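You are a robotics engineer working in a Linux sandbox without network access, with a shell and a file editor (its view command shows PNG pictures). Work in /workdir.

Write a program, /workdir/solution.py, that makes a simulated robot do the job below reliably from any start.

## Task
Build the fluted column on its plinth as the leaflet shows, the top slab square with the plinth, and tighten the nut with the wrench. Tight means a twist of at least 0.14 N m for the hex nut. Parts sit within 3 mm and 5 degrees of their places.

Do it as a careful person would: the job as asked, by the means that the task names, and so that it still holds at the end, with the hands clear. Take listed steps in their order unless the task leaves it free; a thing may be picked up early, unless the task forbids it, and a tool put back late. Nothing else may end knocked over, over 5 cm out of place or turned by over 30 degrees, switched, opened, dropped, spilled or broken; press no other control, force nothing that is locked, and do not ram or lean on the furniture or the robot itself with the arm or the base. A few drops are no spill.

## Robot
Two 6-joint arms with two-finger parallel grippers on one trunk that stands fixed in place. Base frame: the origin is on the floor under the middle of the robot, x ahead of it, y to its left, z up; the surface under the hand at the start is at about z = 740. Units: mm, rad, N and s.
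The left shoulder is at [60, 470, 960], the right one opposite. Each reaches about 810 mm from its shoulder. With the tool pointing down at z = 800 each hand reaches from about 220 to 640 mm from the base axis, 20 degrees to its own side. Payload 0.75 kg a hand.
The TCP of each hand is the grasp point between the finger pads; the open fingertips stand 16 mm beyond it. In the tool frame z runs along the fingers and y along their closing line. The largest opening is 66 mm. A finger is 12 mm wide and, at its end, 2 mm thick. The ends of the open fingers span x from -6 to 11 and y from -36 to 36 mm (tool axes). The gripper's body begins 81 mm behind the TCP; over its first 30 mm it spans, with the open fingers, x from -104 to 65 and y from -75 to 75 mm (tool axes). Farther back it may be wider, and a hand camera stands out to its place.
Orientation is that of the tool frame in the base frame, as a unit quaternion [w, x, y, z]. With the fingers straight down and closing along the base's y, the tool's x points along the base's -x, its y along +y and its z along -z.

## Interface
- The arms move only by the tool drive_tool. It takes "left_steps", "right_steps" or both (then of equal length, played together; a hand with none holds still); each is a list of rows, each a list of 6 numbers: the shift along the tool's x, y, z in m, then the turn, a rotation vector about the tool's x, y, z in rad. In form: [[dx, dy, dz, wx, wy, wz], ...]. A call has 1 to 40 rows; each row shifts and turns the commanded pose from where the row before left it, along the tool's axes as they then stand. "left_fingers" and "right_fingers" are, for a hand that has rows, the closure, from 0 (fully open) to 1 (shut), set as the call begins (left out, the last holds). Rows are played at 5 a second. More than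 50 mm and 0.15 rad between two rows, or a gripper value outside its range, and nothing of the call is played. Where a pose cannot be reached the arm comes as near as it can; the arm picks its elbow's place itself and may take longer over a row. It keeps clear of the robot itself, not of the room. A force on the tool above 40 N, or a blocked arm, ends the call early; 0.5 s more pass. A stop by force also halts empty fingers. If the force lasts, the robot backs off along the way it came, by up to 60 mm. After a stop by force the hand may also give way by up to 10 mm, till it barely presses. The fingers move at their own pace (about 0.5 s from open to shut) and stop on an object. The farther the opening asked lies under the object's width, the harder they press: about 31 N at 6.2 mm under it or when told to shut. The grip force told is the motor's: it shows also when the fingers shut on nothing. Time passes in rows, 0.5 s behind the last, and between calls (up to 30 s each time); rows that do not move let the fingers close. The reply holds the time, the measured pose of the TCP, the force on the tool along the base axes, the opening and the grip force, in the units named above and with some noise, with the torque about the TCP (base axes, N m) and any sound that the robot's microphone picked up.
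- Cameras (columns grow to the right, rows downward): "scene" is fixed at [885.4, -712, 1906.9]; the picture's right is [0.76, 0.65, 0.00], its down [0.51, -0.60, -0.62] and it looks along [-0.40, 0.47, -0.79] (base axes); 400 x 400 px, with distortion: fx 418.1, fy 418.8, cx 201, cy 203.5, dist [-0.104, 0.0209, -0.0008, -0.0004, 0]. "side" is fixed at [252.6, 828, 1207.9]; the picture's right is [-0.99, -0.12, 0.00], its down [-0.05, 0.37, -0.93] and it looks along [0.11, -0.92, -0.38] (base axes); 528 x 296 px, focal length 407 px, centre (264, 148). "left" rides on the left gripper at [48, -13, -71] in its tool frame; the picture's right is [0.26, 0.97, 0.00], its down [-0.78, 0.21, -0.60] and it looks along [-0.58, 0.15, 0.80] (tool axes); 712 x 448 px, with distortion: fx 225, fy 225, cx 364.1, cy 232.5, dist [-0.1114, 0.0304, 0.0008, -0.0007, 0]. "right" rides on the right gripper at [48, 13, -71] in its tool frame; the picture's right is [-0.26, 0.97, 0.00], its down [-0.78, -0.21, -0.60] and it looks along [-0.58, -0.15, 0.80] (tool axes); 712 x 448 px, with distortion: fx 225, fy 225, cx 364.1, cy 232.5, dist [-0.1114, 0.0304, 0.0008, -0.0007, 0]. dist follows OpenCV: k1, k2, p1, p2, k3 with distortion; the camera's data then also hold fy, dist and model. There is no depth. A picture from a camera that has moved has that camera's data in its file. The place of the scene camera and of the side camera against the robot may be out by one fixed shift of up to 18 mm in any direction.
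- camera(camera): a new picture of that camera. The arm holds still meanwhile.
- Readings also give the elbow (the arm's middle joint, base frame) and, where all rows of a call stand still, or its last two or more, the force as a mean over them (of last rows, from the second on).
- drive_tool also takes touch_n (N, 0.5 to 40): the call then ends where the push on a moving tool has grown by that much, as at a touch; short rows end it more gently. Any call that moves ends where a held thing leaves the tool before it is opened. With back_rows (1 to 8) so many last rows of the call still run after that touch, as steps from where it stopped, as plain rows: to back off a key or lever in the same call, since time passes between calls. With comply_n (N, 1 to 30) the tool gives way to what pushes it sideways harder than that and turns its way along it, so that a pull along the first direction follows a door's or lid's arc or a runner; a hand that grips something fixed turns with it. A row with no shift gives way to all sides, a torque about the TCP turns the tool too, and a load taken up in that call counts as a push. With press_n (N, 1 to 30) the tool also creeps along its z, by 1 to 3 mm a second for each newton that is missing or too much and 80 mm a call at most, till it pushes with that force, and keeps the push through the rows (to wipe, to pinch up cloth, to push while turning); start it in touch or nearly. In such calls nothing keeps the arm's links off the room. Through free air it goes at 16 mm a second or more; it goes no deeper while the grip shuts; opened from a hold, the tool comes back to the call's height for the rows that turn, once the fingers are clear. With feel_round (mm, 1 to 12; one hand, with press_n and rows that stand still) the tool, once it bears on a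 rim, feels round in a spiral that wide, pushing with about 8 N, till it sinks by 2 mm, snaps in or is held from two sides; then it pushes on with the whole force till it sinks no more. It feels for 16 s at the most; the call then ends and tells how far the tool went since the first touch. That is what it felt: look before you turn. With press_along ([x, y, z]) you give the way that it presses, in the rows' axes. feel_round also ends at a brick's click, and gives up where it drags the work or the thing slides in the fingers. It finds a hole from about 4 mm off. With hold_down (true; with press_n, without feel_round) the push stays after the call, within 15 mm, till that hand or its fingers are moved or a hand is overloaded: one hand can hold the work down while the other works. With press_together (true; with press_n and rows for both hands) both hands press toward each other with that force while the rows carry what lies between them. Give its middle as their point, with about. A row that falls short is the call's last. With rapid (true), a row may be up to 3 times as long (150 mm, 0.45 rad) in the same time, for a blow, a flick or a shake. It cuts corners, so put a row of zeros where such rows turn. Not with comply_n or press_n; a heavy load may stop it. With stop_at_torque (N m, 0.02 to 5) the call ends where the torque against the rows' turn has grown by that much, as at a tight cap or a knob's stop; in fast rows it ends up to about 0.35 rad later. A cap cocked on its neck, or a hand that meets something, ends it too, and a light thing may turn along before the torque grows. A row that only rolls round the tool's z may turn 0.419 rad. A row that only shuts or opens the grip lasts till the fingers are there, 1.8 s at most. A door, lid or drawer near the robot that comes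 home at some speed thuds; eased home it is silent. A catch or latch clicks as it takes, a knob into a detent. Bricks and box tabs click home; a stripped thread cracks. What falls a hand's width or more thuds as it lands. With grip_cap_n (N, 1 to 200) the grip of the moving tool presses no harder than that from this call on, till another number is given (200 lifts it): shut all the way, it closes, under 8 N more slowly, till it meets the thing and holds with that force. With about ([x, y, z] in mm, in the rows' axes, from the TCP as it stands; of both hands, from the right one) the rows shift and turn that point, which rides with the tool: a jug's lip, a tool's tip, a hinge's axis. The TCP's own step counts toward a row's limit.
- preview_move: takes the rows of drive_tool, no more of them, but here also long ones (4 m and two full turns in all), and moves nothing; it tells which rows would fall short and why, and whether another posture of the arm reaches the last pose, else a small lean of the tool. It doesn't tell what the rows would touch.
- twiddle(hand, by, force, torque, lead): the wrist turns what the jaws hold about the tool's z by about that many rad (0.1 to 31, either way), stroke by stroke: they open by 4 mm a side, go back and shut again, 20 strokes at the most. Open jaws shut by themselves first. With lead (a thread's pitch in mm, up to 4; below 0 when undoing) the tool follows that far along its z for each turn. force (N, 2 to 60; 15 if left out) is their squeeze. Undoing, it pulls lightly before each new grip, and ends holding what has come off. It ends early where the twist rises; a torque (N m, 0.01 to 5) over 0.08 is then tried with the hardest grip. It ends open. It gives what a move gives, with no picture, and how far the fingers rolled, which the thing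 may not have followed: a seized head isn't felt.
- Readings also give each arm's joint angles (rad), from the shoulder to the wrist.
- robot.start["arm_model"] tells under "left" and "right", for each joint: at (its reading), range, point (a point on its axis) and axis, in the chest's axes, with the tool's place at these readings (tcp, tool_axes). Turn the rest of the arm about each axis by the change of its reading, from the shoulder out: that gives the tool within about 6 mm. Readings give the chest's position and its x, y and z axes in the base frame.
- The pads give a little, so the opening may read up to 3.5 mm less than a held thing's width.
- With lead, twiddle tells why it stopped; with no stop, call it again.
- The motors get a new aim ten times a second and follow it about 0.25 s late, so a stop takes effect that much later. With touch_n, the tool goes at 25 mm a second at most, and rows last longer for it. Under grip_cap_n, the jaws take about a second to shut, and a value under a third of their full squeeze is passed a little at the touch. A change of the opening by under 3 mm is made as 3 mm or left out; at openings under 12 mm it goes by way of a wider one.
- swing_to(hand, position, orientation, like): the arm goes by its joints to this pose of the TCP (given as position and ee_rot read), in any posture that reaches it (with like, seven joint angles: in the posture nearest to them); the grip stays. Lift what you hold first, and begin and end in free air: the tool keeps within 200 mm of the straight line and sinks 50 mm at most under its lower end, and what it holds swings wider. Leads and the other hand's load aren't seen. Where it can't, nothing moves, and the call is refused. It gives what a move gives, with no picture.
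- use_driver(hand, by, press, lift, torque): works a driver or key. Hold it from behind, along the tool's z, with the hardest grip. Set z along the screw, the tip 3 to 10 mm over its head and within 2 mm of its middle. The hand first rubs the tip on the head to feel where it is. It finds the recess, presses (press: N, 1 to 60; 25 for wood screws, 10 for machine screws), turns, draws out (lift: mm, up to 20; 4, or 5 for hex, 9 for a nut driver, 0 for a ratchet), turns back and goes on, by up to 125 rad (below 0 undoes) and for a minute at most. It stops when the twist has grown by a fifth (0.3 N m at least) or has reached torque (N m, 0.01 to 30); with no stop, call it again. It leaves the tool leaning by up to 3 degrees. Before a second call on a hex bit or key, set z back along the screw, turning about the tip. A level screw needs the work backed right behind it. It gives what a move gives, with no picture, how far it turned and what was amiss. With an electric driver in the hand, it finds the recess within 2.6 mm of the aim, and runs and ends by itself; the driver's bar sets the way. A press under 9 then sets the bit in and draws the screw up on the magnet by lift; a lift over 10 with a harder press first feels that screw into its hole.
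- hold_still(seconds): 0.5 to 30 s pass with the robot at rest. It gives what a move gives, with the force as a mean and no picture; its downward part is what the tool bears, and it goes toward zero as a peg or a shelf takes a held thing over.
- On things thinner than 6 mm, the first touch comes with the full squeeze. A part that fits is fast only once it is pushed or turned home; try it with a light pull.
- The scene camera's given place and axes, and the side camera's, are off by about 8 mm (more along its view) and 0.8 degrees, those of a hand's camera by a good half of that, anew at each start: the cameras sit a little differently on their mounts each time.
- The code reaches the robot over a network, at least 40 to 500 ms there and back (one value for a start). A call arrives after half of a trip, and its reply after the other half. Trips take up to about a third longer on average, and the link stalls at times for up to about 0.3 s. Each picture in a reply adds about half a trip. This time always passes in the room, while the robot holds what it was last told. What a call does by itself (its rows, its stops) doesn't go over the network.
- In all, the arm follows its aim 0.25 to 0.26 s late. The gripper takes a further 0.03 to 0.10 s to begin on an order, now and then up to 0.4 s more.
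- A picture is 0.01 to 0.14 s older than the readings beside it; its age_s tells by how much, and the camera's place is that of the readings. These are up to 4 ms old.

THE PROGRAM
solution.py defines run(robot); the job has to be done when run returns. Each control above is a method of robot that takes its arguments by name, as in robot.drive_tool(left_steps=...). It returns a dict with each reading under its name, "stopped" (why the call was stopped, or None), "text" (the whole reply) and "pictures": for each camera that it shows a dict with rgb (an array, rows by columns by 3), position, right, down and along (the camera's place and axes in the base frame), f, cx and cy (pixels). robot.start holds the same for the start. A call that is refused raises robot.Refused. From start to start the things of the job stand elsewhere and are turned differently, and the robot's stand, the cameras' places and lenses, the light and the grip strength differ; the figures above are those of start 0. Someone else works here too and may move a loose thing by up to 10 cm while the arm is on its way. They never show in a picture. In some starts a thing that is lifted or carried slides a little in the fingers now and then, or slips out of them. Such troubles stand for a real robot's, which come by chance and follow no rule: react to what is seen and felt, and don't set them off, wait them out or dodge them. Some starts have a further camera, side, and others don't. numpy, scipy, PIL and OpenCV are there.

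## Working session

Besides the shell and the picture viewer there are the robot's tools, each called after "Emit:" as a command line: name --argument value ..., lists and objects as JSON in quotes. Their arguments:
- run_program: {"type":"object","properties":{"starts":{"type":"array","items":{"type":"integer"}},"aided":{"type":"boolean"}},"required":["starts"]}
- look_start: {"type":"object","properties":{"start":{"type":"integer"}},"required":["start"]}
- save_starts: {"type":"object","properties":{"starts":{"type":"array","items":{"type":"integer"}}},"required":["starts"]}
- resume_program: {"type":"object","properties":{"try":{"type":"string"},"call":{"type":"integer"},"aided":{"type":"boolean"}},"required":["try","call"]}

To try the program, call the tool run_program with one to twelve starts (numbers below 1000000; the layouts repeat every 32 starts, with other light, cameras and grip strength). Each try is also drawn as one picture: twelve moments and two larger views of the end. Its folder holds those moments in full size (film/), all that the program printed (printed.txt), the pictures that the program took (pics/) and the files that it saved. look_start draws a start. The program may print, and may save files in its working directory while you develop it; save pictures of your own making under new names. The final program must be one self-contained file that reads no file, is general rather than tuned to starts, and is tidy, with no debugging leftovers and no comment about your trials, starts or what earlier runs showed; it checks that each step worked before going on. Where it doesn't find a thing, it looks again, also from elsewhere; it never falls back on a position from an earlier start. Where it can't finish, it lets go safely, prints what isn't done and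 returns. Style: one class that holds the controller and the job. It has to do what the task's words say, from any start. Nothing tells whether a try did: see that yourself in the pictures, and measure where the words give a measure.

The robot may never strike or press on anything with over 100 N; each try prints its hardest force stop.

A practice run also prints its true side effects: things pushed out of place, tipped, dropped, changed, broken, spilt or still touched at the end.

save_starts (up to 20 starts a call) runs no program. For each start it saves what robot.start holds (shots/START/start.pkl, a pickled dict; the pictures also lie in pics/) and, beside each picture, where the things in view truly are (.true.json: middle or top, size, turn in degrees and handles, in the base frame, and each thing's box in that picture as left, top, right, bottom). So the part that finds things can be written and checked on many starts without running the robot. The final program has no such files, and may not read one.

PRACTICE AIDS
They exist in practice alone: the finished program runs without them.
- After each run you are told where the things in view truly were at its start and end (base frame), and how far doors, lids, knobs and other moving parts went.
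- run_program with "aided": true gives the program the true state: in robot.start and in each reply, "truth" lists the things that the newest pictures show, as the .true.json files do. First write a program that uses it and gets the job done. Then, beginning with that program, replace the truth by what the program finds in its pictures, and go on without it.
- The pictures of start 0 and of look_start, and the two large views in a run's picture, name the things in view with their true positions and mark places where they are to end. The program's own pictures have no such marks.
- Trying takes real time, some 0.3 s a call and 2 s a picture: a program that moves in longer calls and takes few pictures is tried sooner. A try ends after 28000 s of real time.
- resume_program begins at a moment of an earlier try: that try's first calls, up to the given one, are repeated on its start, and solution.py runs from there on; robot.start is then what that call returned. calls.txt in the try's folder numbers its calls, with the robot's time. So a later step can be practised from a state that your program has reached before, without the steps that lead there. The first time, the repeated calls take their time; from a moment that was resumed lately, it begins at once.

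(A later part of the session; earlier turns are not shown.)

```bash
cd /workdir && ls -la . src && wc -l src/*
```

```text
.:
total 73780
drwxr-xr-x  8 agent agent     4096 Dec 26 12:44 .
drwxr-xr-x 22 root  root      4096 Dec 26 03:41 ..
-rw-r--r--  1 agent agent      539 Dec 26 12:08 build.py
-rw-r--r--  1 agent agent     2872 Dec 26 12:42 dev.py
-rw-r--r--  1 agent agent      887 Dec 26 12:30 devlog.py
-rw-r--r--  1 agent agent     2044 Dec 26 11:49 errfit.py
-rw-r--r--  1 agent agent     3932 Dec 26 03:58 lib0.py
drwxr-xr-x  2 agent agent     4096 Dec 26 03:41 pics
-rw-r--r--  1 agent agent     7764 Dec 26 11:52 plan1.pkl
-rw-r--r--  1 agent agent     3296 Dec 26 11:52 plan1.py
drwxr-xr-x 19 agent agent     4096 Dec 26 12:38 runs
-rw-r--r--  1 agent agent     5322 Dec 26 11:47 sfm.py
drwxr-xr-x 34 agent agent     4096 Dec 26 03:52 shots
-rw-r--r--  1 agent agent    51756 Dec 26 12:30 solution.py
drwxr-xr-x  2 agent agent     4096 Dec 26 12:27 src
drwxr-xr-x  3 agent agent     4096 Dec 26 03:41 start0
-rw-r--r--  1 agent agent      880 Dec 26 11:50 t1.py
-rw-r--r--  1 agent agent     1225 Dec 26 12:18 t10.py
-rw-r--r--  1 agent agent     1516 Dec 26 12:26 t11.py
-rw-r--r--  1 agent agent     3530 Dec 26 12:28 t12.py
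-rw-r--r--  1 agent agent      143 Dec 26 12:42 t13.py
-rw-r--r--  1 agent agent     1129 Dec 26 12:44 t14.py
-rw-r--r--  1 agent agent      872 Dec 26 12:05 t2.py
-rw-r--r--  1 agent agent     1095 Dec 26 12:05 t3.py
-rw-r--r--  1 agent agent     1024 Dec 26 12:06 t4.py
-rw-r--r--  1 agent agent     1357 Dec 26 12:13 t5.py
-rw-r--r--  1 agent agent      686 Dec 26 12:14 t6.py
-rw-r--r--  1 agent agent     2694 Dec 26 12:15 t7.py
-rw-r--r--  1 agent agent     1746 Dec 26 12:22 t8.py
-rw-r--r--  1 agent agent     1093 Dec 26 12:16 t9.py
-rw-r--r--  1 agent agent      239 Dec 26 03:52 up.py
drwxr-xr-x  2 agent agent     4096 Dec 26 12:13 v
-rw-r--r--  1 agent agent 75343386 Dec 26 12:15 views6.pkl
-rw-r--r--  1 agent agent      260 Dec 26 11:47 wd.py
-rw-r--r--  1 agent agent     3984 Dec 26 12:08 x7.py
-rw-r--r--  1 agent agent      523 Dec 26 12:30 x8.py

src:
total 72
drwxr-xr-x 2 agent agent  4096 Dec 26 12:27 .
drwxr-xr-x 8 agent agent  4096 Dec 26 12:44 ..
-rw-r--r-- 1 agent agent 11748 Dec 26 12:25 10_geom.py
-rw-r--r-- 1 agent agent  1689 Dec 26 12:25 15_hand.py
-rw-r--r-- 1 agent agent  8862 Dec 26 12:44 20_plan.py
-rw-r--r-- 1 agent agent  9287 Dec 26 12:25 25_mesh.py
-rw-r--r-- 1 agent agent  7183 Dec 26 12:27 30_parts.py
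-rw-r--r-- 1 agent agent 16165 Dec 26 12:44 50_ctrl.py
  290 src/10_geom.py
   39 src/15_hand.py
  184 src/20_plan.py
  174 src/25_mesh.py
  112 src/30_parts.py
  311 src/50_ctrl.py
 1110 total
```

```bash
cd /workdir && cat src/10_geom.py src/15_hand.py
```

```text
"""Builds the fluted column and tightens its nut.  Units: mm, rad, N; poses are 4 x 4 matrices."""
import functools
import itertools
from types import SimpleNamespace as Record

import cv2
import numpy as np
from scipy import ndimage
from scipy.spatial.transform import Rotation

cv2.setNumThreads(1)
deg = np.radians
UP = np.array([0.0, 0.0, 1.0])
SIDE = {"left": 1, "right": -1}
OTHER = {"left": "right", "right": "left"}
TABLE = 740.0


# ---------------------------------------------------------------- poses

def unit(v):
    v = np.asarray(v, float)
    return v / (np.linalg.norm(v, axis=-1, keepdims=True) + 1e-12)


def wrap(angle, period=2 * np.pi):
    return (angle + period / 2) % period - period / 2


def shift(x=0.0, y=0.0, z=0.0):
    T = np.eye(4)
    T[:3, 3] = x, y, z
    return T


def turn(axis, angle):
    T = np.eye(4)
    i, j = (axis + 1) % 3, (axis + 2) % 3
    T[i, i] = T[j, j] = np.cos(angle)
    T[j, i] = np.sin(angle)
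    T[i, j] = -T[j, i]
    return T


def rot_x(angle):
    return turn(0, angle)


def rot_y(angle):
    return turn(1, angle)


def rot_z(angle):
    return turn(2, angle)


def frame(origin, z, y):
    """The pose at origin with this z axis and a y axis as near to y as may be."""
    T = shift(*origin)
    T[:3, 2] = unit(z)
    T[:3, 0] = unit(np.cross(y, z))
    T[:3, 1] = np.cross(T[:3, 2], T[:3, 0])
    return T


def inv(T):
    out = np.eye(4)
    out[:3, :3] = T[:3, :3].T
    out[:3, 3] = -T[:3, :3].T @ T[:3, 3]
    return out


def apply(T, points):
    return np.asarray(points) @ T[:3, :3].T + T[:3, 3]


def twist_pose(six):
    T = shift(*six[:3])
    T[:3, :3] = cv2.Rodrigues(np.array(six[3:], float))[0]
    return T


def pose_twist(T):
    return np.r_[T[:3, 3], Rotation.from_matrix(T[:3, :3]).as_rotvec()]


def between(A, B, share):
    return A @ twist_pose(pose_twist(inv(A) @ B) * share)


def gap(A, B):
    """Distance and angle between two poses."""
    six = pose_twist(inv(A) @ B)
    return np.linalg.norm(six[:3]), np.linalg.norm(six[3:])


def heading(T):
    return np.arctan2(T[1, 0], T[0, 0])


DOWN = rot_y(np.pi)


# ---------------------------------------------------------------- the arms

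UPPER_ARM, ELBOW_OFFSET, FOREARM, HAND = 300.0, 59.55, 300.0, 199.7
JOINT_LOW = np.array([-3.054, -1.815, 0.035, -3.054, -1.833, -3.054])
JOINT_HIGH = np.array([3.054, 1.222, 3.107, 3.054, 2.199, 3.054])
JOINT_LEVERS = np.array([600.0, 550, 400, 220, 250, 110])
MOST_FOLDED = 3.2
SHOULDER = {hand: np.array([60.0, 470.0 * s, 960.0]) for hand, s in SIDE.items()}
MOUNT = {hand: shift(48.1, -12.7 * s, -70.9) @ rot_z(deg(165.17) * s) @ rot_y(deg(36.63)) @ rot_z(-np.pi / 2)
         for hand, s in SIDE.items()}


def arm_frames(hand, q):
    """The frames behind each of the six joints; the last is the tool's."""
    s = SIDE[hand]
    waist = shift(*SHOULDER[hand]) @ rot_z(-s * q[0])
    upper = waist @ rot_y(q[1])
    elbow = upper @ shift(ELBOW_OFFSET, 0, UPPER_ARM) @ rot_y(q[2])
    roll = elbow @ shift(z=FOREARM) @ rot_z(-s * q[3])
    wrist = roll @ rot_y(q[4])
    return waist, upper, elbow, roll, wrist, wrist @ rot_z(-s * q[5]) @ shift(z=HAND)


def forward(hand, q):
    return arm_frames(hand, q)[5]


def jacobian(hand, q):
    """Shift of the TCP and turn of the tool (base axes) for each radian of each joint."""
    frames = np.array(arm_frames(hand, q))
    axes = frames[np.arange(6), :3, [2, 1, 1, 2, 1, 2]] * np.array([-SIDE[hand], 1, 1, -SIDE[hand], 1, -SIDE[hand]])[:, None]
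    return np.vstack([np.cross(axes, frames[5, :3, 3] - frames[:, :3, 3]).T, axes.T])


def turns(axis, angles):
    R = np.zeros((len(angles), 3, 3))
    i, j = (axis + 1) % 3, (axis + 2) % 3
    R[:, axis, axis] = 1
    R[:, i, i] = R[:, j, j] = np.cos(angles)
    R[:, j, i] = np.sin(angles)
    R[:, i, j] = -R[:, j, i]
    return R


def inverse(hand, poses):
    """Joint angles (elbow up, wrist bent forward) for one tool pose or a stack of them; NaN where too far."""
    s, T = SIDE[hand], np.reshape(poses, (-1, 4, 4))
    x, y, z = (T[:, :3, 3] - HAND * T[:, :3, 2] - SHOULDER[hand]).T
    link, lean = np.hypot(ELBOW_OFFSET, UPPER_ARM), np.arctan2(ELBOW_OFFSET, UPPER_ARM)
    cosine = (x * x + y * y + z * z - link ** 2 - FOREARM ** 2) / (2 * link * FOREARM)
    bend = np.arccos(np.where(np.abs(cosine) <= 1, cosine, np.nan))
    q1, q3 = -s * np.arctan2(y, x), bend + lean
    q2 = np.arctan2(np.hypot(x, y), z) - np.arctan2(FOREARM * np.sin(bend), link + FOREARM * cosine) - lean
    M = turns(1, -q2 - q3) @ turns(2, s * q1) @ T[:, :3, :3]
    Q = np.c_[q1, q2, q3, -s * np.arctan2(M[:, 1, 2], M[:, 0, 2]), np.arccos(np.clip(M[:, 2, 2], -1, 1)),
              -s * np.arctan2(M[:, 2, 1], -M[:, 2, 0])]
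    return Q.reshape(np.shape(poses)[:-2] + (6,))


def ease(Q):
    """How far (rad) the arm is from its limits, from being stretched or folded up, and from a straight wrist."""
    spare = np.minimum(Q - JOINT_LOW, JOINT_HIGH - Q).min(-1) - 0.05
    posture = np.minimum(np.minimum(Q[..., 2] - 0.36, MOST_FOLDED - Q[..., 2] + Q[..., 1]), Q[..., 4] - 0.17)
    return np.nan_to_num(np.minimum(spare, posture), nan=-1.0)


def ease_along(Q):
    """The least ease along ways of joint angles (last but one axis); -1 where the wrist would have to jump."""
    jump = np.nan_to_num(np.abs(np.diff(Q, axis=-2))).max((-1, -2), initial=0)
    return np.where(jump > 0.9, -1.0, ease(Q).min(-1))


# ---------------------------------------------------------------- the hand cameras

class View:
    """A hand camera's picture, with both arms' motor angles and openings at that time."""

    def __init__(self, hand, picture, joints, widths, errors):
        self.hand, self.joints, self.widths = hand, joints, widths
        self.rgb = np.ascontiguousarray(picture["rgb"][:, :, :3])
        self.focal = np.array([picture["f"], picture.get("fy", picture["f"])], float)
        self.centre = np.array([picture["cx"], picture["cy"]], float) - 0.5
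        self.dist = np.array(picture.get("dist", np.zeros(5)), float)
        self.adopt(errors)

    def adopt(self, errors):
        """Works out where the tools and the camera were, and which pixels the own fingers leave clear."""
        self.tools = {hand: forward(hand, self.joints[hand] + errors[hand][:6]) for hand in SIDE}
        self.pose = self.camera_pose(errors[self.hand])
        self.eye = self.pose[:3, 3]
        covered = np.zeros(self.rgb.shape[:2], np.uint8)
        for side in (-1, 1):
            corners = np.array(finger_sections(self.widths[self.hand], side))
            points = apply(self.tools[self.hand], np.linspace(corners[:-1], corners[1:], 8).reshape(-1, 3))
            pixels = self.project(points[(points - self.eye) @ self.pose[:3, 2] > 2])
            cv2.fillConvexPoly(covered, cv2.convexHull(np.clip(pixels, -3000, 3000).astype(np.int32)), 1)
        rim = 9 if errors[self.hand].any() else 45
        self.clear = cv2.dilate(covered, np.ones((rim, rim), np.uint8)) == 0

    def tones(self):
        """Brightness and two colour differences, on a scale on which light and shade count alike."""
        r, g, b = np.log(cv2.GaussianBlur(self.rgb.astype(np.float32), (0, 0), 0.6) + 25).transpose(2, 0, 1)
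        return np.dstack([(r + g + b) / 3, 1.6 * (r - g), 0.8 * (g - b)])

    def camera_pose(self, errors):
        """The camera's pose, given six offsets of the joints and six of the camera on its mount."""
        return forward(self.hand, self.joints[self.hand] + errors[:6]) @ MOUNT[self.hand] @ twist_pose(errors[6:])

    def project(self, points):
        """Pixels of points in the base frame; far outside the picture for what lies behind or beside it."""
        local = (points - self.eye) @ self.pose[:3, :3]
        depth = np.maximum(local[..., 2], 1e-3)
        x, y = local[..., 0] / depth, local[..., 1] / depth
        r2 = np.minimum(x * x + y * y, 6.0)
        k1, k2, p1, p2, k3 = self.dist
        radial = 1 + r2 * (k1 + r2 * (k2 + r2 * k3))
        x, y = np.clip(x, -20, 20), np.clip(y, -20, 20)
        return np.stack([x * radial + 2 * p1 * x * y + p2 * (r2 + 2 * x * x),
                         y * radial + p1 * (r2 + 2 * y * y) + 2 * p2 * x * y], -1) * self.focal + self.centre

    def bearings(self, pixels):
        """Unit rays through pixels, in the camera's axes."""
        flat = (np.asarray(pixels, float).reshape(-1, 1, 2) - self.centre) / self.focal
        ideal = cv2.undistortPointsIter(flat, np.eye(3), self.dist, None, None, (3, 30, 1e-8))[:, 0]
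        return unit(np.c_[ideal, np.ones(len(ideal))])

    def rays(self, pixels):
        return self.bearings(pixels) @ self.pose[:3, :3].T

    def shows(self, pixels, margin=0):
        """Which pixels lie in the picture and clear of the fingers."""
        height, width = self.clear.shape
        u, v = np.moveaxis(np.round(pixels).astype(int), -1, 0)
        inside = (u >= margin) & (u < width - margin) & (v >= margin) & (v < height - margin)
        return inside & self.clear[np.clip(v, 0, height - 1), np.clip(u, 0, width - 1)]


ERROR_PRIOR = np.r_[deg([0.6, 0.6, 0.6, 2.0, 2.0, 3.0]), 4.0, 4.0, 4.0, deg([0.45, 0.45, 0.45])]


def match_features(views):
    """Pairs of rays (camera axes) on the same feature in two views: first view, second view, ray, ray."""
    sift = cv2.SIFT_create(1300, contrastThreshold=0.015)
    features = []
    for view in views:
        points, codes = sift.detectAndCompute(cv2.cvtColor(view.rgb, cv2.COLOR_RGB2GRAY), view.clear.astype(np.uint8))
        if codes is None or len(codes) < 10:
            features.append(None)
            continue
        pixels = np.array([p.pt for p in points]) - 0.25
        features.append((view.bearings(pixels), np.sqrt(codes / codes.sum(1, keepdims=True))))
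    pairs = []
    for (i, a), (j, b) in itertools.combinations(enumerate(features), 2):
        if a is None or b is None or views[i].pose[:3, 2] @ views[j].pose[:3, 2] < 0.2:
            continue
        likeness = a[1] @ b[1].T
        best = likeness.argmax(1)
        two = 1 - np.partition(likeness, -2, axis=1)[:, -2:]
        keep = np.nonzero((two[:, 1] < 0.6 * two[:, 0]) & (likeness.argmax(0)[best] == np.arange(len(best))))[0]
        pairs.append((np.full(len(keep), i), np.full(len(keep), j), a[0][keep], b[0][best[keep]]))
    return [np.concatenate(column) for column in zip(*pairs)]


def calibrate_arms(views):
    """Finds both arms' joint offsets and camera mounts, such that rays on the same feature meet."""
    first, second, ray_a, ray_b = match_features(views)
    owner = np.array([list(SIDE).index(view.hand) for view in views])
    prior = np.tile(ERROR_PRIOR, 2)

    def misses(errors):
        poses = np.array([view.camera_pose(errors.reshape(2, 12)[k]) for view, k in zip(views, owner)])
        a = np.einsum("nij,nj->ni", poses[first, :3, :3], ray_a)
        b = np.einsum("nij,nj->ni", poses[second, :3, :3], ray_b)
        base = unit(poses[second, :3, 3] - poses[first, :3, 3])
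        normal_a, normal_b = np.cross(base, a), np.cross(base, b)
        return 225 * (normal_a * b).sum(1) / np.sqrt((normal_a ** 2).sum(1) + (normal_b ** 2).sum(1) + 0.01)

    errors = np.zeros(24)
    for step, scale in enumerate(np.r_[np.geomspace(12, 0.5, 14), [0.5] * 6]):
        miss = misses(errors)
        if step % 4 == 0:
            slope = np.array([(misses(errors + 1e-3 * row) - miss) / 1e-3 for row in np.diag(prior)]).T
        weight = 1 / (1 + (miss / scale) ** 2) ** 2 / scale ** 2 / 4
        normal = slope.T @ (slope * weight[:, None]) + np.eye(24)
        errors -= prior * np.linalg.solve(normal, slope.T @ (weight * miss) + errors / prior)
    return dict(zip(SIDE, errors.reshape(2, 12))), int((np.abs(misses(errors)) < 0.7).sum())


# ---------------------------------------------------------------- the gripper's shape

OPEN = 66.0
TIP = np.array([2.7, 0.0, 15.0])
TIP_HALF = 4.3
# Sections of a finger: z, least and greatest x, inner and outer y beyond half the opening.
FINGER = np.array([(-75, -24, 24, 7.5, 27), (-55, -27, 29, 7.5, 27), (-45, -24, 29, 6.3, 25), (-33, -19.5, 20.5, 5, 22),
                   (15, -1.6, 7, 0.2, 1.4)])


def finger_sections(width, side):
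    sections = []
    for z, x0, x1, inner, outer in FINGER:
        y0, y1 = sorted((side * (width / 2 + inner), side * (width / 2 + outer)))
        sections.append([(x0, y0, z), (x1, y0, z), (x1, y1, z), (x0, y1, z)])
    return sections


def finger_balls():
    balls = []
    for z, count in (14, 2), (9, 3), (2, 3), (-7, 3), (-19, 3), (-35, 3), (-58, 3):
        x0, x1, inner, outer = (np.interp(z, FINGER[:, 0], column) for column in FINGER.T[1:])
        radius = (outer - inner) * 0.58
        balls += [(x, (inner + outer) / 2, z, radius) for x in np.linspace(x0 + 0.8 * radius, x1 - 0.8 * radius, count)]
    return np.array(balls)


FINGER_BALLS = finger_balls()
BODY_BALLS = np.array([(x, y, -93, 22) for x in (-11, 11) for y in (-60, -30, 0, 30, 60)]
                      + [(0, y, -128, 38) for y in (-20, 20)] + [(0, 0, -165, 40), (50, -13, -78, 15),
                                                                 (-48, 0, -122, 30), (-82, 0, -118, 34)], float)


def hand_balls(hand, width):
    """Balls (x, y, z and radius, in tool axes) that cover the gripper at this opening."""
    finger = FINGER_BALLS + [0, width / 2, 0, 0]
    return np.vstack([finger, finger * [1, -1, 1, 1], BODY_BALLS * [1, SIDE[hand], 1, 1]])
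```

```bash
cd /workdir && cat src/20_plan.py src/25_mesh.py
```

```text
# ---------------------------------------------------------------- room for the arms

def solid(pose, half, rounding=0.0, wall=None):
    """An obstacle: a box with rounded upright edges; with wall, only a shell that thick about its sides."""
    return Record(pose=pose, half=np.array(half, float), rounding=rounding, wall=wall)


def moved(solids, pose):
    return [solid(pose @ s.pose, s.half, s.rounding, s.wall) for s in solids]


def distance_to(thing, points):
    local = np.abs((points - thing.pose[:3, 3]) @ thing.pose[:3, :3])
    dx, dy = local[..., 0] - thing.half[0] + thing.rounding, local[..., 1] - thing.half[1] + thing.rounding
    side = np.hypot(np.maximum(dx, 0), np.maximum(dy, 0)) + np.minimum(np.maximum(dx, dy), 0) - thing.rounding
    if thing.wall is not None:
        side = np.abs(side + thing.wall / 2) - thing.wall / 2
    dz = local[..., 2] - thing.half[2]
    return np.hypot(np.maximum(side, 0), np.maximum(dz, 0)) + np.minimum(np.maximum(side, dz), 0)


def clearances(points, radii, solids, far):
    """How far each ball is from the nearest solid, far at most."""
    flat, radii = points.reshape(-1, 3), np.broadcast_to(radii, points.shape[:-1]).ravel()
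    least, x, y, z = np.full(len(flat), float(far)), *flat.T.copy()
    reach = radii + far
    for thing in solids:
        middle, half = thing.pose[:3, 3], np.abs(thing.pose[:3, :3]) @ thing.half
        near = np.nonzero((z - reach < middle[2] + half[2]) & (np.abs(x - middle[0]) < half[0] + reach)
                          & (np.abs(y - middle[1]) < half[1] + reach))[0]
        if len(near):
            least[near] = np.minimum(least[near], distance_to(thing, flat[near]) - radii[near])
    return least.reshape(points.shape[:-1])


def batch_frames(hand, Q):
    """Elbow, wrist and tool axes for many sets of joint angles."""
    s = SIDE[hand]
    upper = turns(2, -s * Q[:, 0]) @ turns(1, Q[:, 1])
    elbow = SHOULDER[hand] + upper @ [ELBOW_OFFSET, 0, UPPER_ARM]
    fore = upper @ turns(1, Q[:, 2])
    wrist = elbow + FOREARM * fore[:, :, 2]
    return elbow, wrist, fore @ turns(2, -s * Q[:, 3]) @ turns(1, Q[:, 4]) @ turns(2, -s * Q[:, 5])


ARM_SHARES = np.array([0.0, 0.2, 0.35, 0.5, 0.62, 0.74, 0.87, 1.0])
ARM_RADII = np.array([45.0, 35, 35, 38, 42, 42, 42, 42])


def body_points(hand, Q, balls):
    """Centres (one set for each row of Q) and radii of the balls on the tool and along the forearm."""
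    elbow, wrist, R = batch_frames(hand, np.atleast_2d(Q))
    tool = wrist[:, None] + (balls[:, :3] + [0, 0, HAND]) @ R.transpose(0, 2, 1)
    arm = elbow[:, None] + (wrist - elbow)[:, None] * ARM_SHARES[:, None]
    return np.concatenate([tool, arm], 1), np.r_[balls[:, 3], ARM_RADII]


def arm_solids(hand, q, width):
    """An arm at these joint angles, as an obstacle for the other."""
    _, upper, elbow, _, _, tool = arm_frames(hand, q)
    return ([solid(upper @ shift(20, 0, 150), (60, 45, 190), 20), solid(elbow @ shift(z=150), (45, 45, 195), 30)]
            + moved([solid(shift(z=-150), (40, 45, 50), 25), solid(shift(z=-92), (30, 78, 20)),
                     solid(shift(-20, 0, -108), (88, 26, 42)), solid(shift(z=-50), (28, width / 2 + 27, 25)),
                     solid(shift(2, 0, -5), (15, width / 2 + 14, 21))], tool))


class Room:
    """What one arm, with its load, has to keep clear of."""

    def __init__(self, hand, balls, solids):
        self.hand, self.balls = hand, balls
        self.solids = solids + [solid(shift(*SHOULDER[hand] - [0, 0, 60]), (75, 75, 110), 75)]

    def clearance(self, Q, far=45.0):
        """The least distance to anything, at most far, for each set of joint angles."""
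        return clearances(*body_points(self.hand, Q, self.balls), self.solids, far).min(1)

    def path(self, start, goal, rng, margin):
        """Waypoints from start to goal; the margin kept dwindles to what the ends have. None if none is found."""
        ends = np.array([start, goal])
        end_points, end_room = body_points(self.hand, ends, self.balls)[0], self.clearance(ends) - 1.0

        def is_free(a, b):
            Q = np.linspace(a, b, int(np.abs(b - a) @ JOINT_LEVERS / 14) + 2)
            for part in (Q[2::4], Q[0::4], Q[1::2]):
                if len(part):
                    points, radii = body_points(self.hand, part, self.balls)
                    gone = np.linalg.norm(points[:, None] - end_points, axis=3)
                    wanted = np.minimum((end_room[:, None] + 0.2 * np.maximum(gone - 12, 0)).min(1), margin)
                    if (clearances(points, radii, self.solids, margin + 1) < wanted).any():
                        return False
            return (Q[:, 2] - Q[:, 1] < max(MOST_FOLDED, (ends[:, 2] - ends[:, 1]).max() + 0.01)).all()

        if is_free(start, goal):
            return [start, goal]
        trees = [[(start, None)], [(goal, None)]]
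        low = np.maximum(ends.min(0) - [0.4, 0.9, 0.7, 0.7, 0.7, 0.5], JOINT_LOW + 0.1)
        high = np.minimum(ends.max(0) + [0.4, 0.2, 0.5, 0.7, 0.7, 0.5], JOINT_HIGH - 0.1)
        low[2], low[4] = max(low[2], 0.45), max(low[4], 0.3)

        def grow(tree, target, stride):
            parent = int(np.argmin(np.abs(np.array([q for q, _ in tree]) - target) @ JOINT_LEVERS))
            q = tree[parent][0]
            step = q + (target - q) * min(1.0, stride / (np.abs(target - q) @ JOINT_LEVERS + 1e-6))
            if not is_free(q, step):
                return False
            tree.append((step, parent))
            return True

        for tree in trees:
            for lift in [0, -0.15, 0.1, 0, 0, 0], [0, -0.4, 0.2, 0, 0, 0], [0, -0.4, 0.55, 0, 0, 0]:
                grow(tree, np.clip(tree[0][0] + lift, low, high), 1e6)
        for attempt in range(500):
            tree, other = trees[attempt % 2], trees[1 - attempt % 2]
            if ((attempt < 2 or grow(tree, rng.uniform(low, high), rng.choice([60, 200, 600])))
                    and grow(other, tree[-1][0], 1e6)):
                halves = []
                for branch in trees:
                    node, half = len(branch) - 1, []
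                    while node is not None:
                        half.append(branch[node][0])
                        node = branch[node][1]
                    halves.append(half)
                return shorten(halves[0][::-1] + halves[1][1:], is_free, rng)
        return None


def shorten(path, is_free, rng):
    for attempt in range(16):
        k = 0
        while attempt % 5 == 0 and k < len(path) - 2:
            if is_free(path[k], path[k + 2]):
                del path[k + 1]
            else:
                k += 1
        if len(path) == 2:
            break
        k, share = rng.integers(1, len(path) - 1), rng.uniform(0.2, 0.8)
        corner = path[k] + (path[k - 1] * share + path[k + 1] * (1 - share) - path[k]) * rng.uniform(0.1, 0.6, 6)
        if is_free(path[k - 1], corner) and is_free(corner, path[k + 1]):
            path[k] = corner
    return path


BACK_OFF = 42.0


class Station:
    """One hand taking a part from a place, or bringing it there along a way; rates each grasp of the part."""

    def __init__(self, hand, kind, way, solids, play):
        self.hand, self.kind, self.way, self.solids, self.play = hand, kind, way, solids, play
        tools = np.array(way) @ np.array([hold.tool for hold in kind.grasps])[:, None]
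        self.Q = inverse(hand, np.concatenate([tools] + [tools[:, -1:] @ shift(z=-BACK_OFF * k / 3) for k in (1, 2, 3)], 1))
        spare = ease_along(self.Q)
        self.bound = np.where(spare > 0.01, 0.25 / (np.abs(spare) + 0.03), np.inf)
        self.costs = {}

    def cost(self, k):
        if k not in self.costs:
            balls = hand_balls(self.hand, self.kind.grasps[k].width + 2 * self.play)
            room = Room(self.hand, balls, self.solids).clearance(self.Q[k], 25).min()
            self.costs[k] = self.bound[k] + 4 / (room + 0.5) if room > 0.3 else np.inf
        return self.costs[k]


def best_carry(takes, puts, patience=250):
    """The cheapest way to carry a part from one of these stations to one of those, in one grasp; None if none."""
    pairs = [(take, put) for take in takes for put in puts if take.hand == put.hand]
    own = np.array([hold.cost for hold in takes[0].kind.grasps])
    bounds = np.array([take.bound + put.bound + own for take, put in pairs])
    best, tried = None, 0
    for index in np.argsort(bounds, axis=None):
        pair, k = divmod(index, len(own))
        if bounds[pair, k] + 0.3 >= (best.cost if best else np.inf) or tried > patience:
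            break
        take, put = pairs[pair]
        if take.cost(k) < np.inf:
            cost, tried = take.cost(k) + put.cost(k) + own[k], tried + 1
            if cost < (best.cost if best else np.inf):
                best = Record(cost=cost, hand=take.hand, grasp=take.kind.grasps[k], way=put.way)
    return best


# ---------------------------------------------------------------- shapes, and fitting them to pictures

def loft(sections, closed=False):
    """Triangles over anticlockwise outlines that run from below, round the outside, upward."""
    sections = np.array(sections, float)
    count, n = sections.shape[:2]
    k = np.arange(n)
    triangles = []
    for a in range(count if closed else count - 1):
        low, high = a * n, (a + 1) % count * n
        triangles += [np.c_[low + k, low + (k + 1) % n, high + (k + 1) % n], np.c_[low + k, high + (k + 1) % n, high + k]]
    if not closed:
        fan = np.c_[np.zeros(n - 2, int), k[1:-1], k[2:]]
        triangles += [fan[:, ::-1], fan + (count - 1) * n]
    return sections.reshape(-1, 3), np.vstack(triangles)


def at_height(outline, z):
    return np.c_[outline, np.full(len(outline), z)]


def circle(radius, count=48, phase=0.0):
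    angles = np.arange(count) * 2 * np.pi / count + phase
    return radius * np.c_[np.cos(angles), np.sin(angles)]


def block(x0, x1, y0, y1, z0, z1):
    return loft([at_height([(x0, y0), (x1, y0), (x1, y1), (x0, y1)], z) for z in (z0, z1)])


def turned(profile, closed=True, count=48, phase=0.0):
    return loft([at_height(circle(r, count, phase), z) for r, z in profile], closed)


def pierced(corners, radius, height, per_side):
    """A plate with these corners and a round hole in its middle."""
    corners = np.array(corners, float)
    rim = np.vstack([np.linspace(a, b, per_side, endpoint=False) for a, b in zip(corners, np.roll(corners, -1, 0))])
    hole = circle(radius, len(rim), np.arctan2(*rim[per_side // 2, ::-1]) - np.pi / len(corners))
    return loft([at_height(hole, 0), at_height(rim, 0), at_height(rim, height), at_height(hole, height)], closed=True)


def make_mesh(*parts):
    """Joins lofts and lists each edge with the two triangles beside it."""
    starts = np.cumsum([0] + [len(points) for points, _ in parts])
    points = np.vstack([points for points, _ in parts])
    triangles = np.vstack([part[1] + start for part, start in zip(parts, starts)])
    a, b, c = points[triangles].transpose(1, 0, 2)
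    normals = unit(np.cross(b - a, c - a))
    ends = np.sort(triangles[:, [0, 1, 1, 2, 2, 0]].reshape(-1, 2), axis=1)
    order = np.lexsort(ends.T)
    sides = (order // 3).reshape(-1, 2)
    return Record(points=points, triangles=triangles, normals=normals, edges=ends[order[::2]], sides=sides,
                  sharp=(normals[sides[:, 0]] * normals[sides[:, 1]]).sum(1) < np.cos(deg(38)),
                  middle=(points.min(0) + points.max(0)) / 2, radius=np.linalg.norm(np.ptp(points, axis=0)) / 2)


def hidden_by(mesh, pose, eye, points, slack=1.2):
    """Which points (base frame) the mesh at this pose hides from the eye."""
    back = inv(pose)
    eye, rays = apply(back, eye), apply(back, points) - apply(back, eye)
    lengths = np.linalg.norm(rays, axis=1)
    near = np.linalg.norm(np.cross(rays, mesh.middle - eye), axis=1) < mesh.radius * lengths
    hidden = np.zeros(len(points), bool)
    if near.any():
        a, b, c = (mesh.points[mesh.triangles] - eye).transpose(1, 0, 2)
        facing = (a * mesh.normals).sum(1) < 0
        a, b, c, normals, rays = a[facing], b[facing], c[facing], mesh.normals[facing], rays[near]
        through = (rays @ np.cross(a, b).T <= 0) & (rays @ np.cross(b, c).T <= 0) & (rays @ np.cross(c, a).T <= 0)
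        before = (rays @ normals.T) * (1 - slack / lengths[near])[:, None] < (a * normals).sum(1)
        hidden[near] = (through & before).any(1)
    return hidden


def visible_edges(view, mesh, pose, spacing=4.0, blockers=()):
    """Points (the mesh's axes) about spacing pixels apart on the outline and the creases that the view shows."""
    eye = apply(inv(pose), view.eye)
    start, stop = mesh.points[mesh.edges[:, 0]], mesh.points[mesh.edges[:, 1]]
    facing = np.einsum("nkj,nj->nk", mesh.normals[mesh.sides], unit(eye - start))
    outline = (facing[:, 0] > 0) != (facing[:, 1] > 0)
    chosen = np.nonzero(outline | (mesh.sharp & (facing.min(1) > 0.08)))[0]
    pixels = view.project(apply(pose, mesh.points))
    lengths = np.minimum(np.linalg.norm(np.diff(pixels[mesh.edges[chosen]], axis=1)[:, 0], axis=1), 900) / spacing
    ends = np.cumsum(lengths)
    marks = np.arange(0.5, ends[-1] if len(ends) else 0)
    index = np.searchsorted(ends, marks)
    edge, share = chosen[index], 1 - (ends[index] - marks) / lengths[index]
    points = start[edge] + (stop - start)[edge] * share[:, None]
    world = apply(pose, points)
    pixels = view.project(world)
    keep = view.shows(pixels, 4)
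    for other, place in [(mesh, pose)] + list(blockers):
        keep[keep] = ~hidden_by(other, place, view.eye, world[keep])
    edge, share, points, world, pixels = edge[keep], share[keep], points[keep], world[keep], pixels[keep]
    along = unit(view.project(world + 0.5 * unit(stop - start)[edge] @ pose[:3, :3].T) - pixels)
    across = along[:, ::-1] * [1, -1]
    outward = view.project(world + 0.5 * mesh.normals[mesh.sides[edge]].sum(1) @ pose[:3, :3].T) - pixels
    across *= np.where((across * outward).sum(1) < 0, -1, 1)[:, None]
    return Record(points=points, pixels=pixels, across=across, outline=outline[edge], edge=edge, share=share)


def sample(image, pixels):
    flat = np.ascontiguousarray(pixels.reshape(-1, 2), np.float32)
    padded = np.resize(flat, (-(-len(flat) // 512), 512, 2)) if len(flat) else np.zeros((1, 1, 2), np.float32)
    values = cv2.remap(image, padded, None, cv2.INTER_LINEAR, borderMode=cv2.BORDER_REPLICATE)
    return values.reshape(-1, *image.shape[2:])[:len(flat)].reshape(pixels.shape[:-1] + image.shape[2:])


def edge_profiles(view, edges, reach):
    """Strength (0 to 1) of the picture's edges across each point, every half pixel out to reach."""
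    offsets = np.arange(-reach - 1, reach + 1.25, 0.5)
    along = edges.across[:, ::-1] * [1, -1]
    lines = edges.pixels[:, None] + edges.across[:, None] * offsets[:, None]
    colour = sum(sample(view.tones, lines + along[:, None] * step) for step in (-1.3, 0, 1.3)) / 3
    change = np.linalg.norm(colour[:, 4:] - colour[:, :-4], axis=2)
    return offsets[2:-2], change


def edge_candidates(view, edges, reach, count=4):
    """For each point the places (pixels across) and weights of the few clearest edges near it."""
    offsets, change = edge_profiles(view, edges, reach)
    left, middle, right = change[:, :-2], change[:, 1:-1], change[:, 2:]
    peaks = np.where((middle > left) & (middle >= right), middle, 0)
    places = offsets[1:-1] + 0.25 * (right - left) / np.maximum(2 * middle - left - right, 1e-6) * (peaks > 0)
    best = np.argsort(-peaks, axis=1)[:, :count]
    strength = np.take_along_axis(peaks, best, 1) ** 2
    return np.take_along_axis(places, best, 1), strength / (strength + CLEAR_EDGE ** 2)


CLEAR_EDGE = 0.09


def nearest_edges(places, weights, predicted, spread):
    """Soft choice among each point's candidates: the miss in pixels and how much it counts."""
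    miss = places - predicted[:, None]
    belief = weights * np.exp(-0.5 * (miss / spread) ** 2)
    total = belief.sum(1)
    return (belief * miss).sum(1) / (total + 1e-9), total / (total + 0.25), belief.max(1)


def fit_pose(mesh, pose, views, spread, reaches=(6, 3), blockers=(), spacing=4.0, carrier=None):
    """Moves the mesh until its edges lie on the pictures' edges.

    spread: how far (mm, rad, in the mesh's own axes) the pose may be off; with a carrier, it is in that hand's axes.
    The score (0 to 1) is the share of its visible edges that the pictures bear out."""
    spread = np.array(spread, float)
    change, score, normal, count = np.zeros(6), 0.0, np.eye(6), 0
    for reach in reaches:
        slopes, places, weights = [], [], []
        for view in views:
            here = (view.tools[carrier] if carrier else np.eye(4)) @ pose @ twist_pose(change * spread)
            other = OTHER[view.hand]
            edges = visible_edges(view, mesh, here, spacing, [*blockers, (hand_mesh(round(view.widths[other])), view.tools[other])])
            if len(edges.points):
                moved = [view.project(apply(here, edges.points + 0.2 * axis)) - edges.pixels for axis in np.eye(3)]
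                slope = np.einsum("knj,nj->nk", moved, edges.across) / 0.2
                slopes.append(np.c_[slope, np.cross(edges.points, slope)] * spread)
                found = edge_candidates(view, edges, reach)
                places.append(found[0])
                weights.append(found[1])
        if not slopes:
            break
        slope, places, weights, step = np.vstack(slopes), np.vstack(places), np.vstack(weights), np.zeros(6)
        for width in np.geomspace(reach * 0.55, max(0.7, reach * 0.2), 7):
            miss, counts, _ = nearest_edges(places, weights, slope @ step, width)
            weighted = slope.T * counts / (2.0 * width ** 2 + 1)
            normal = weighted @ slope + np.eye(6)
            step += np.linalg.solve(normal, weighted @ miss - change - step)
        change += step
        score, count = nearest_edges(places, weights, slope @ step, 0.9)[2].mean(), len(slope)
    return Record(pose=pose @ twist_pose(change * spread), score=score, count=count,
                  doubt=np.sqrt(np.diag(np.linalg.inv(normal))) * spread)
```

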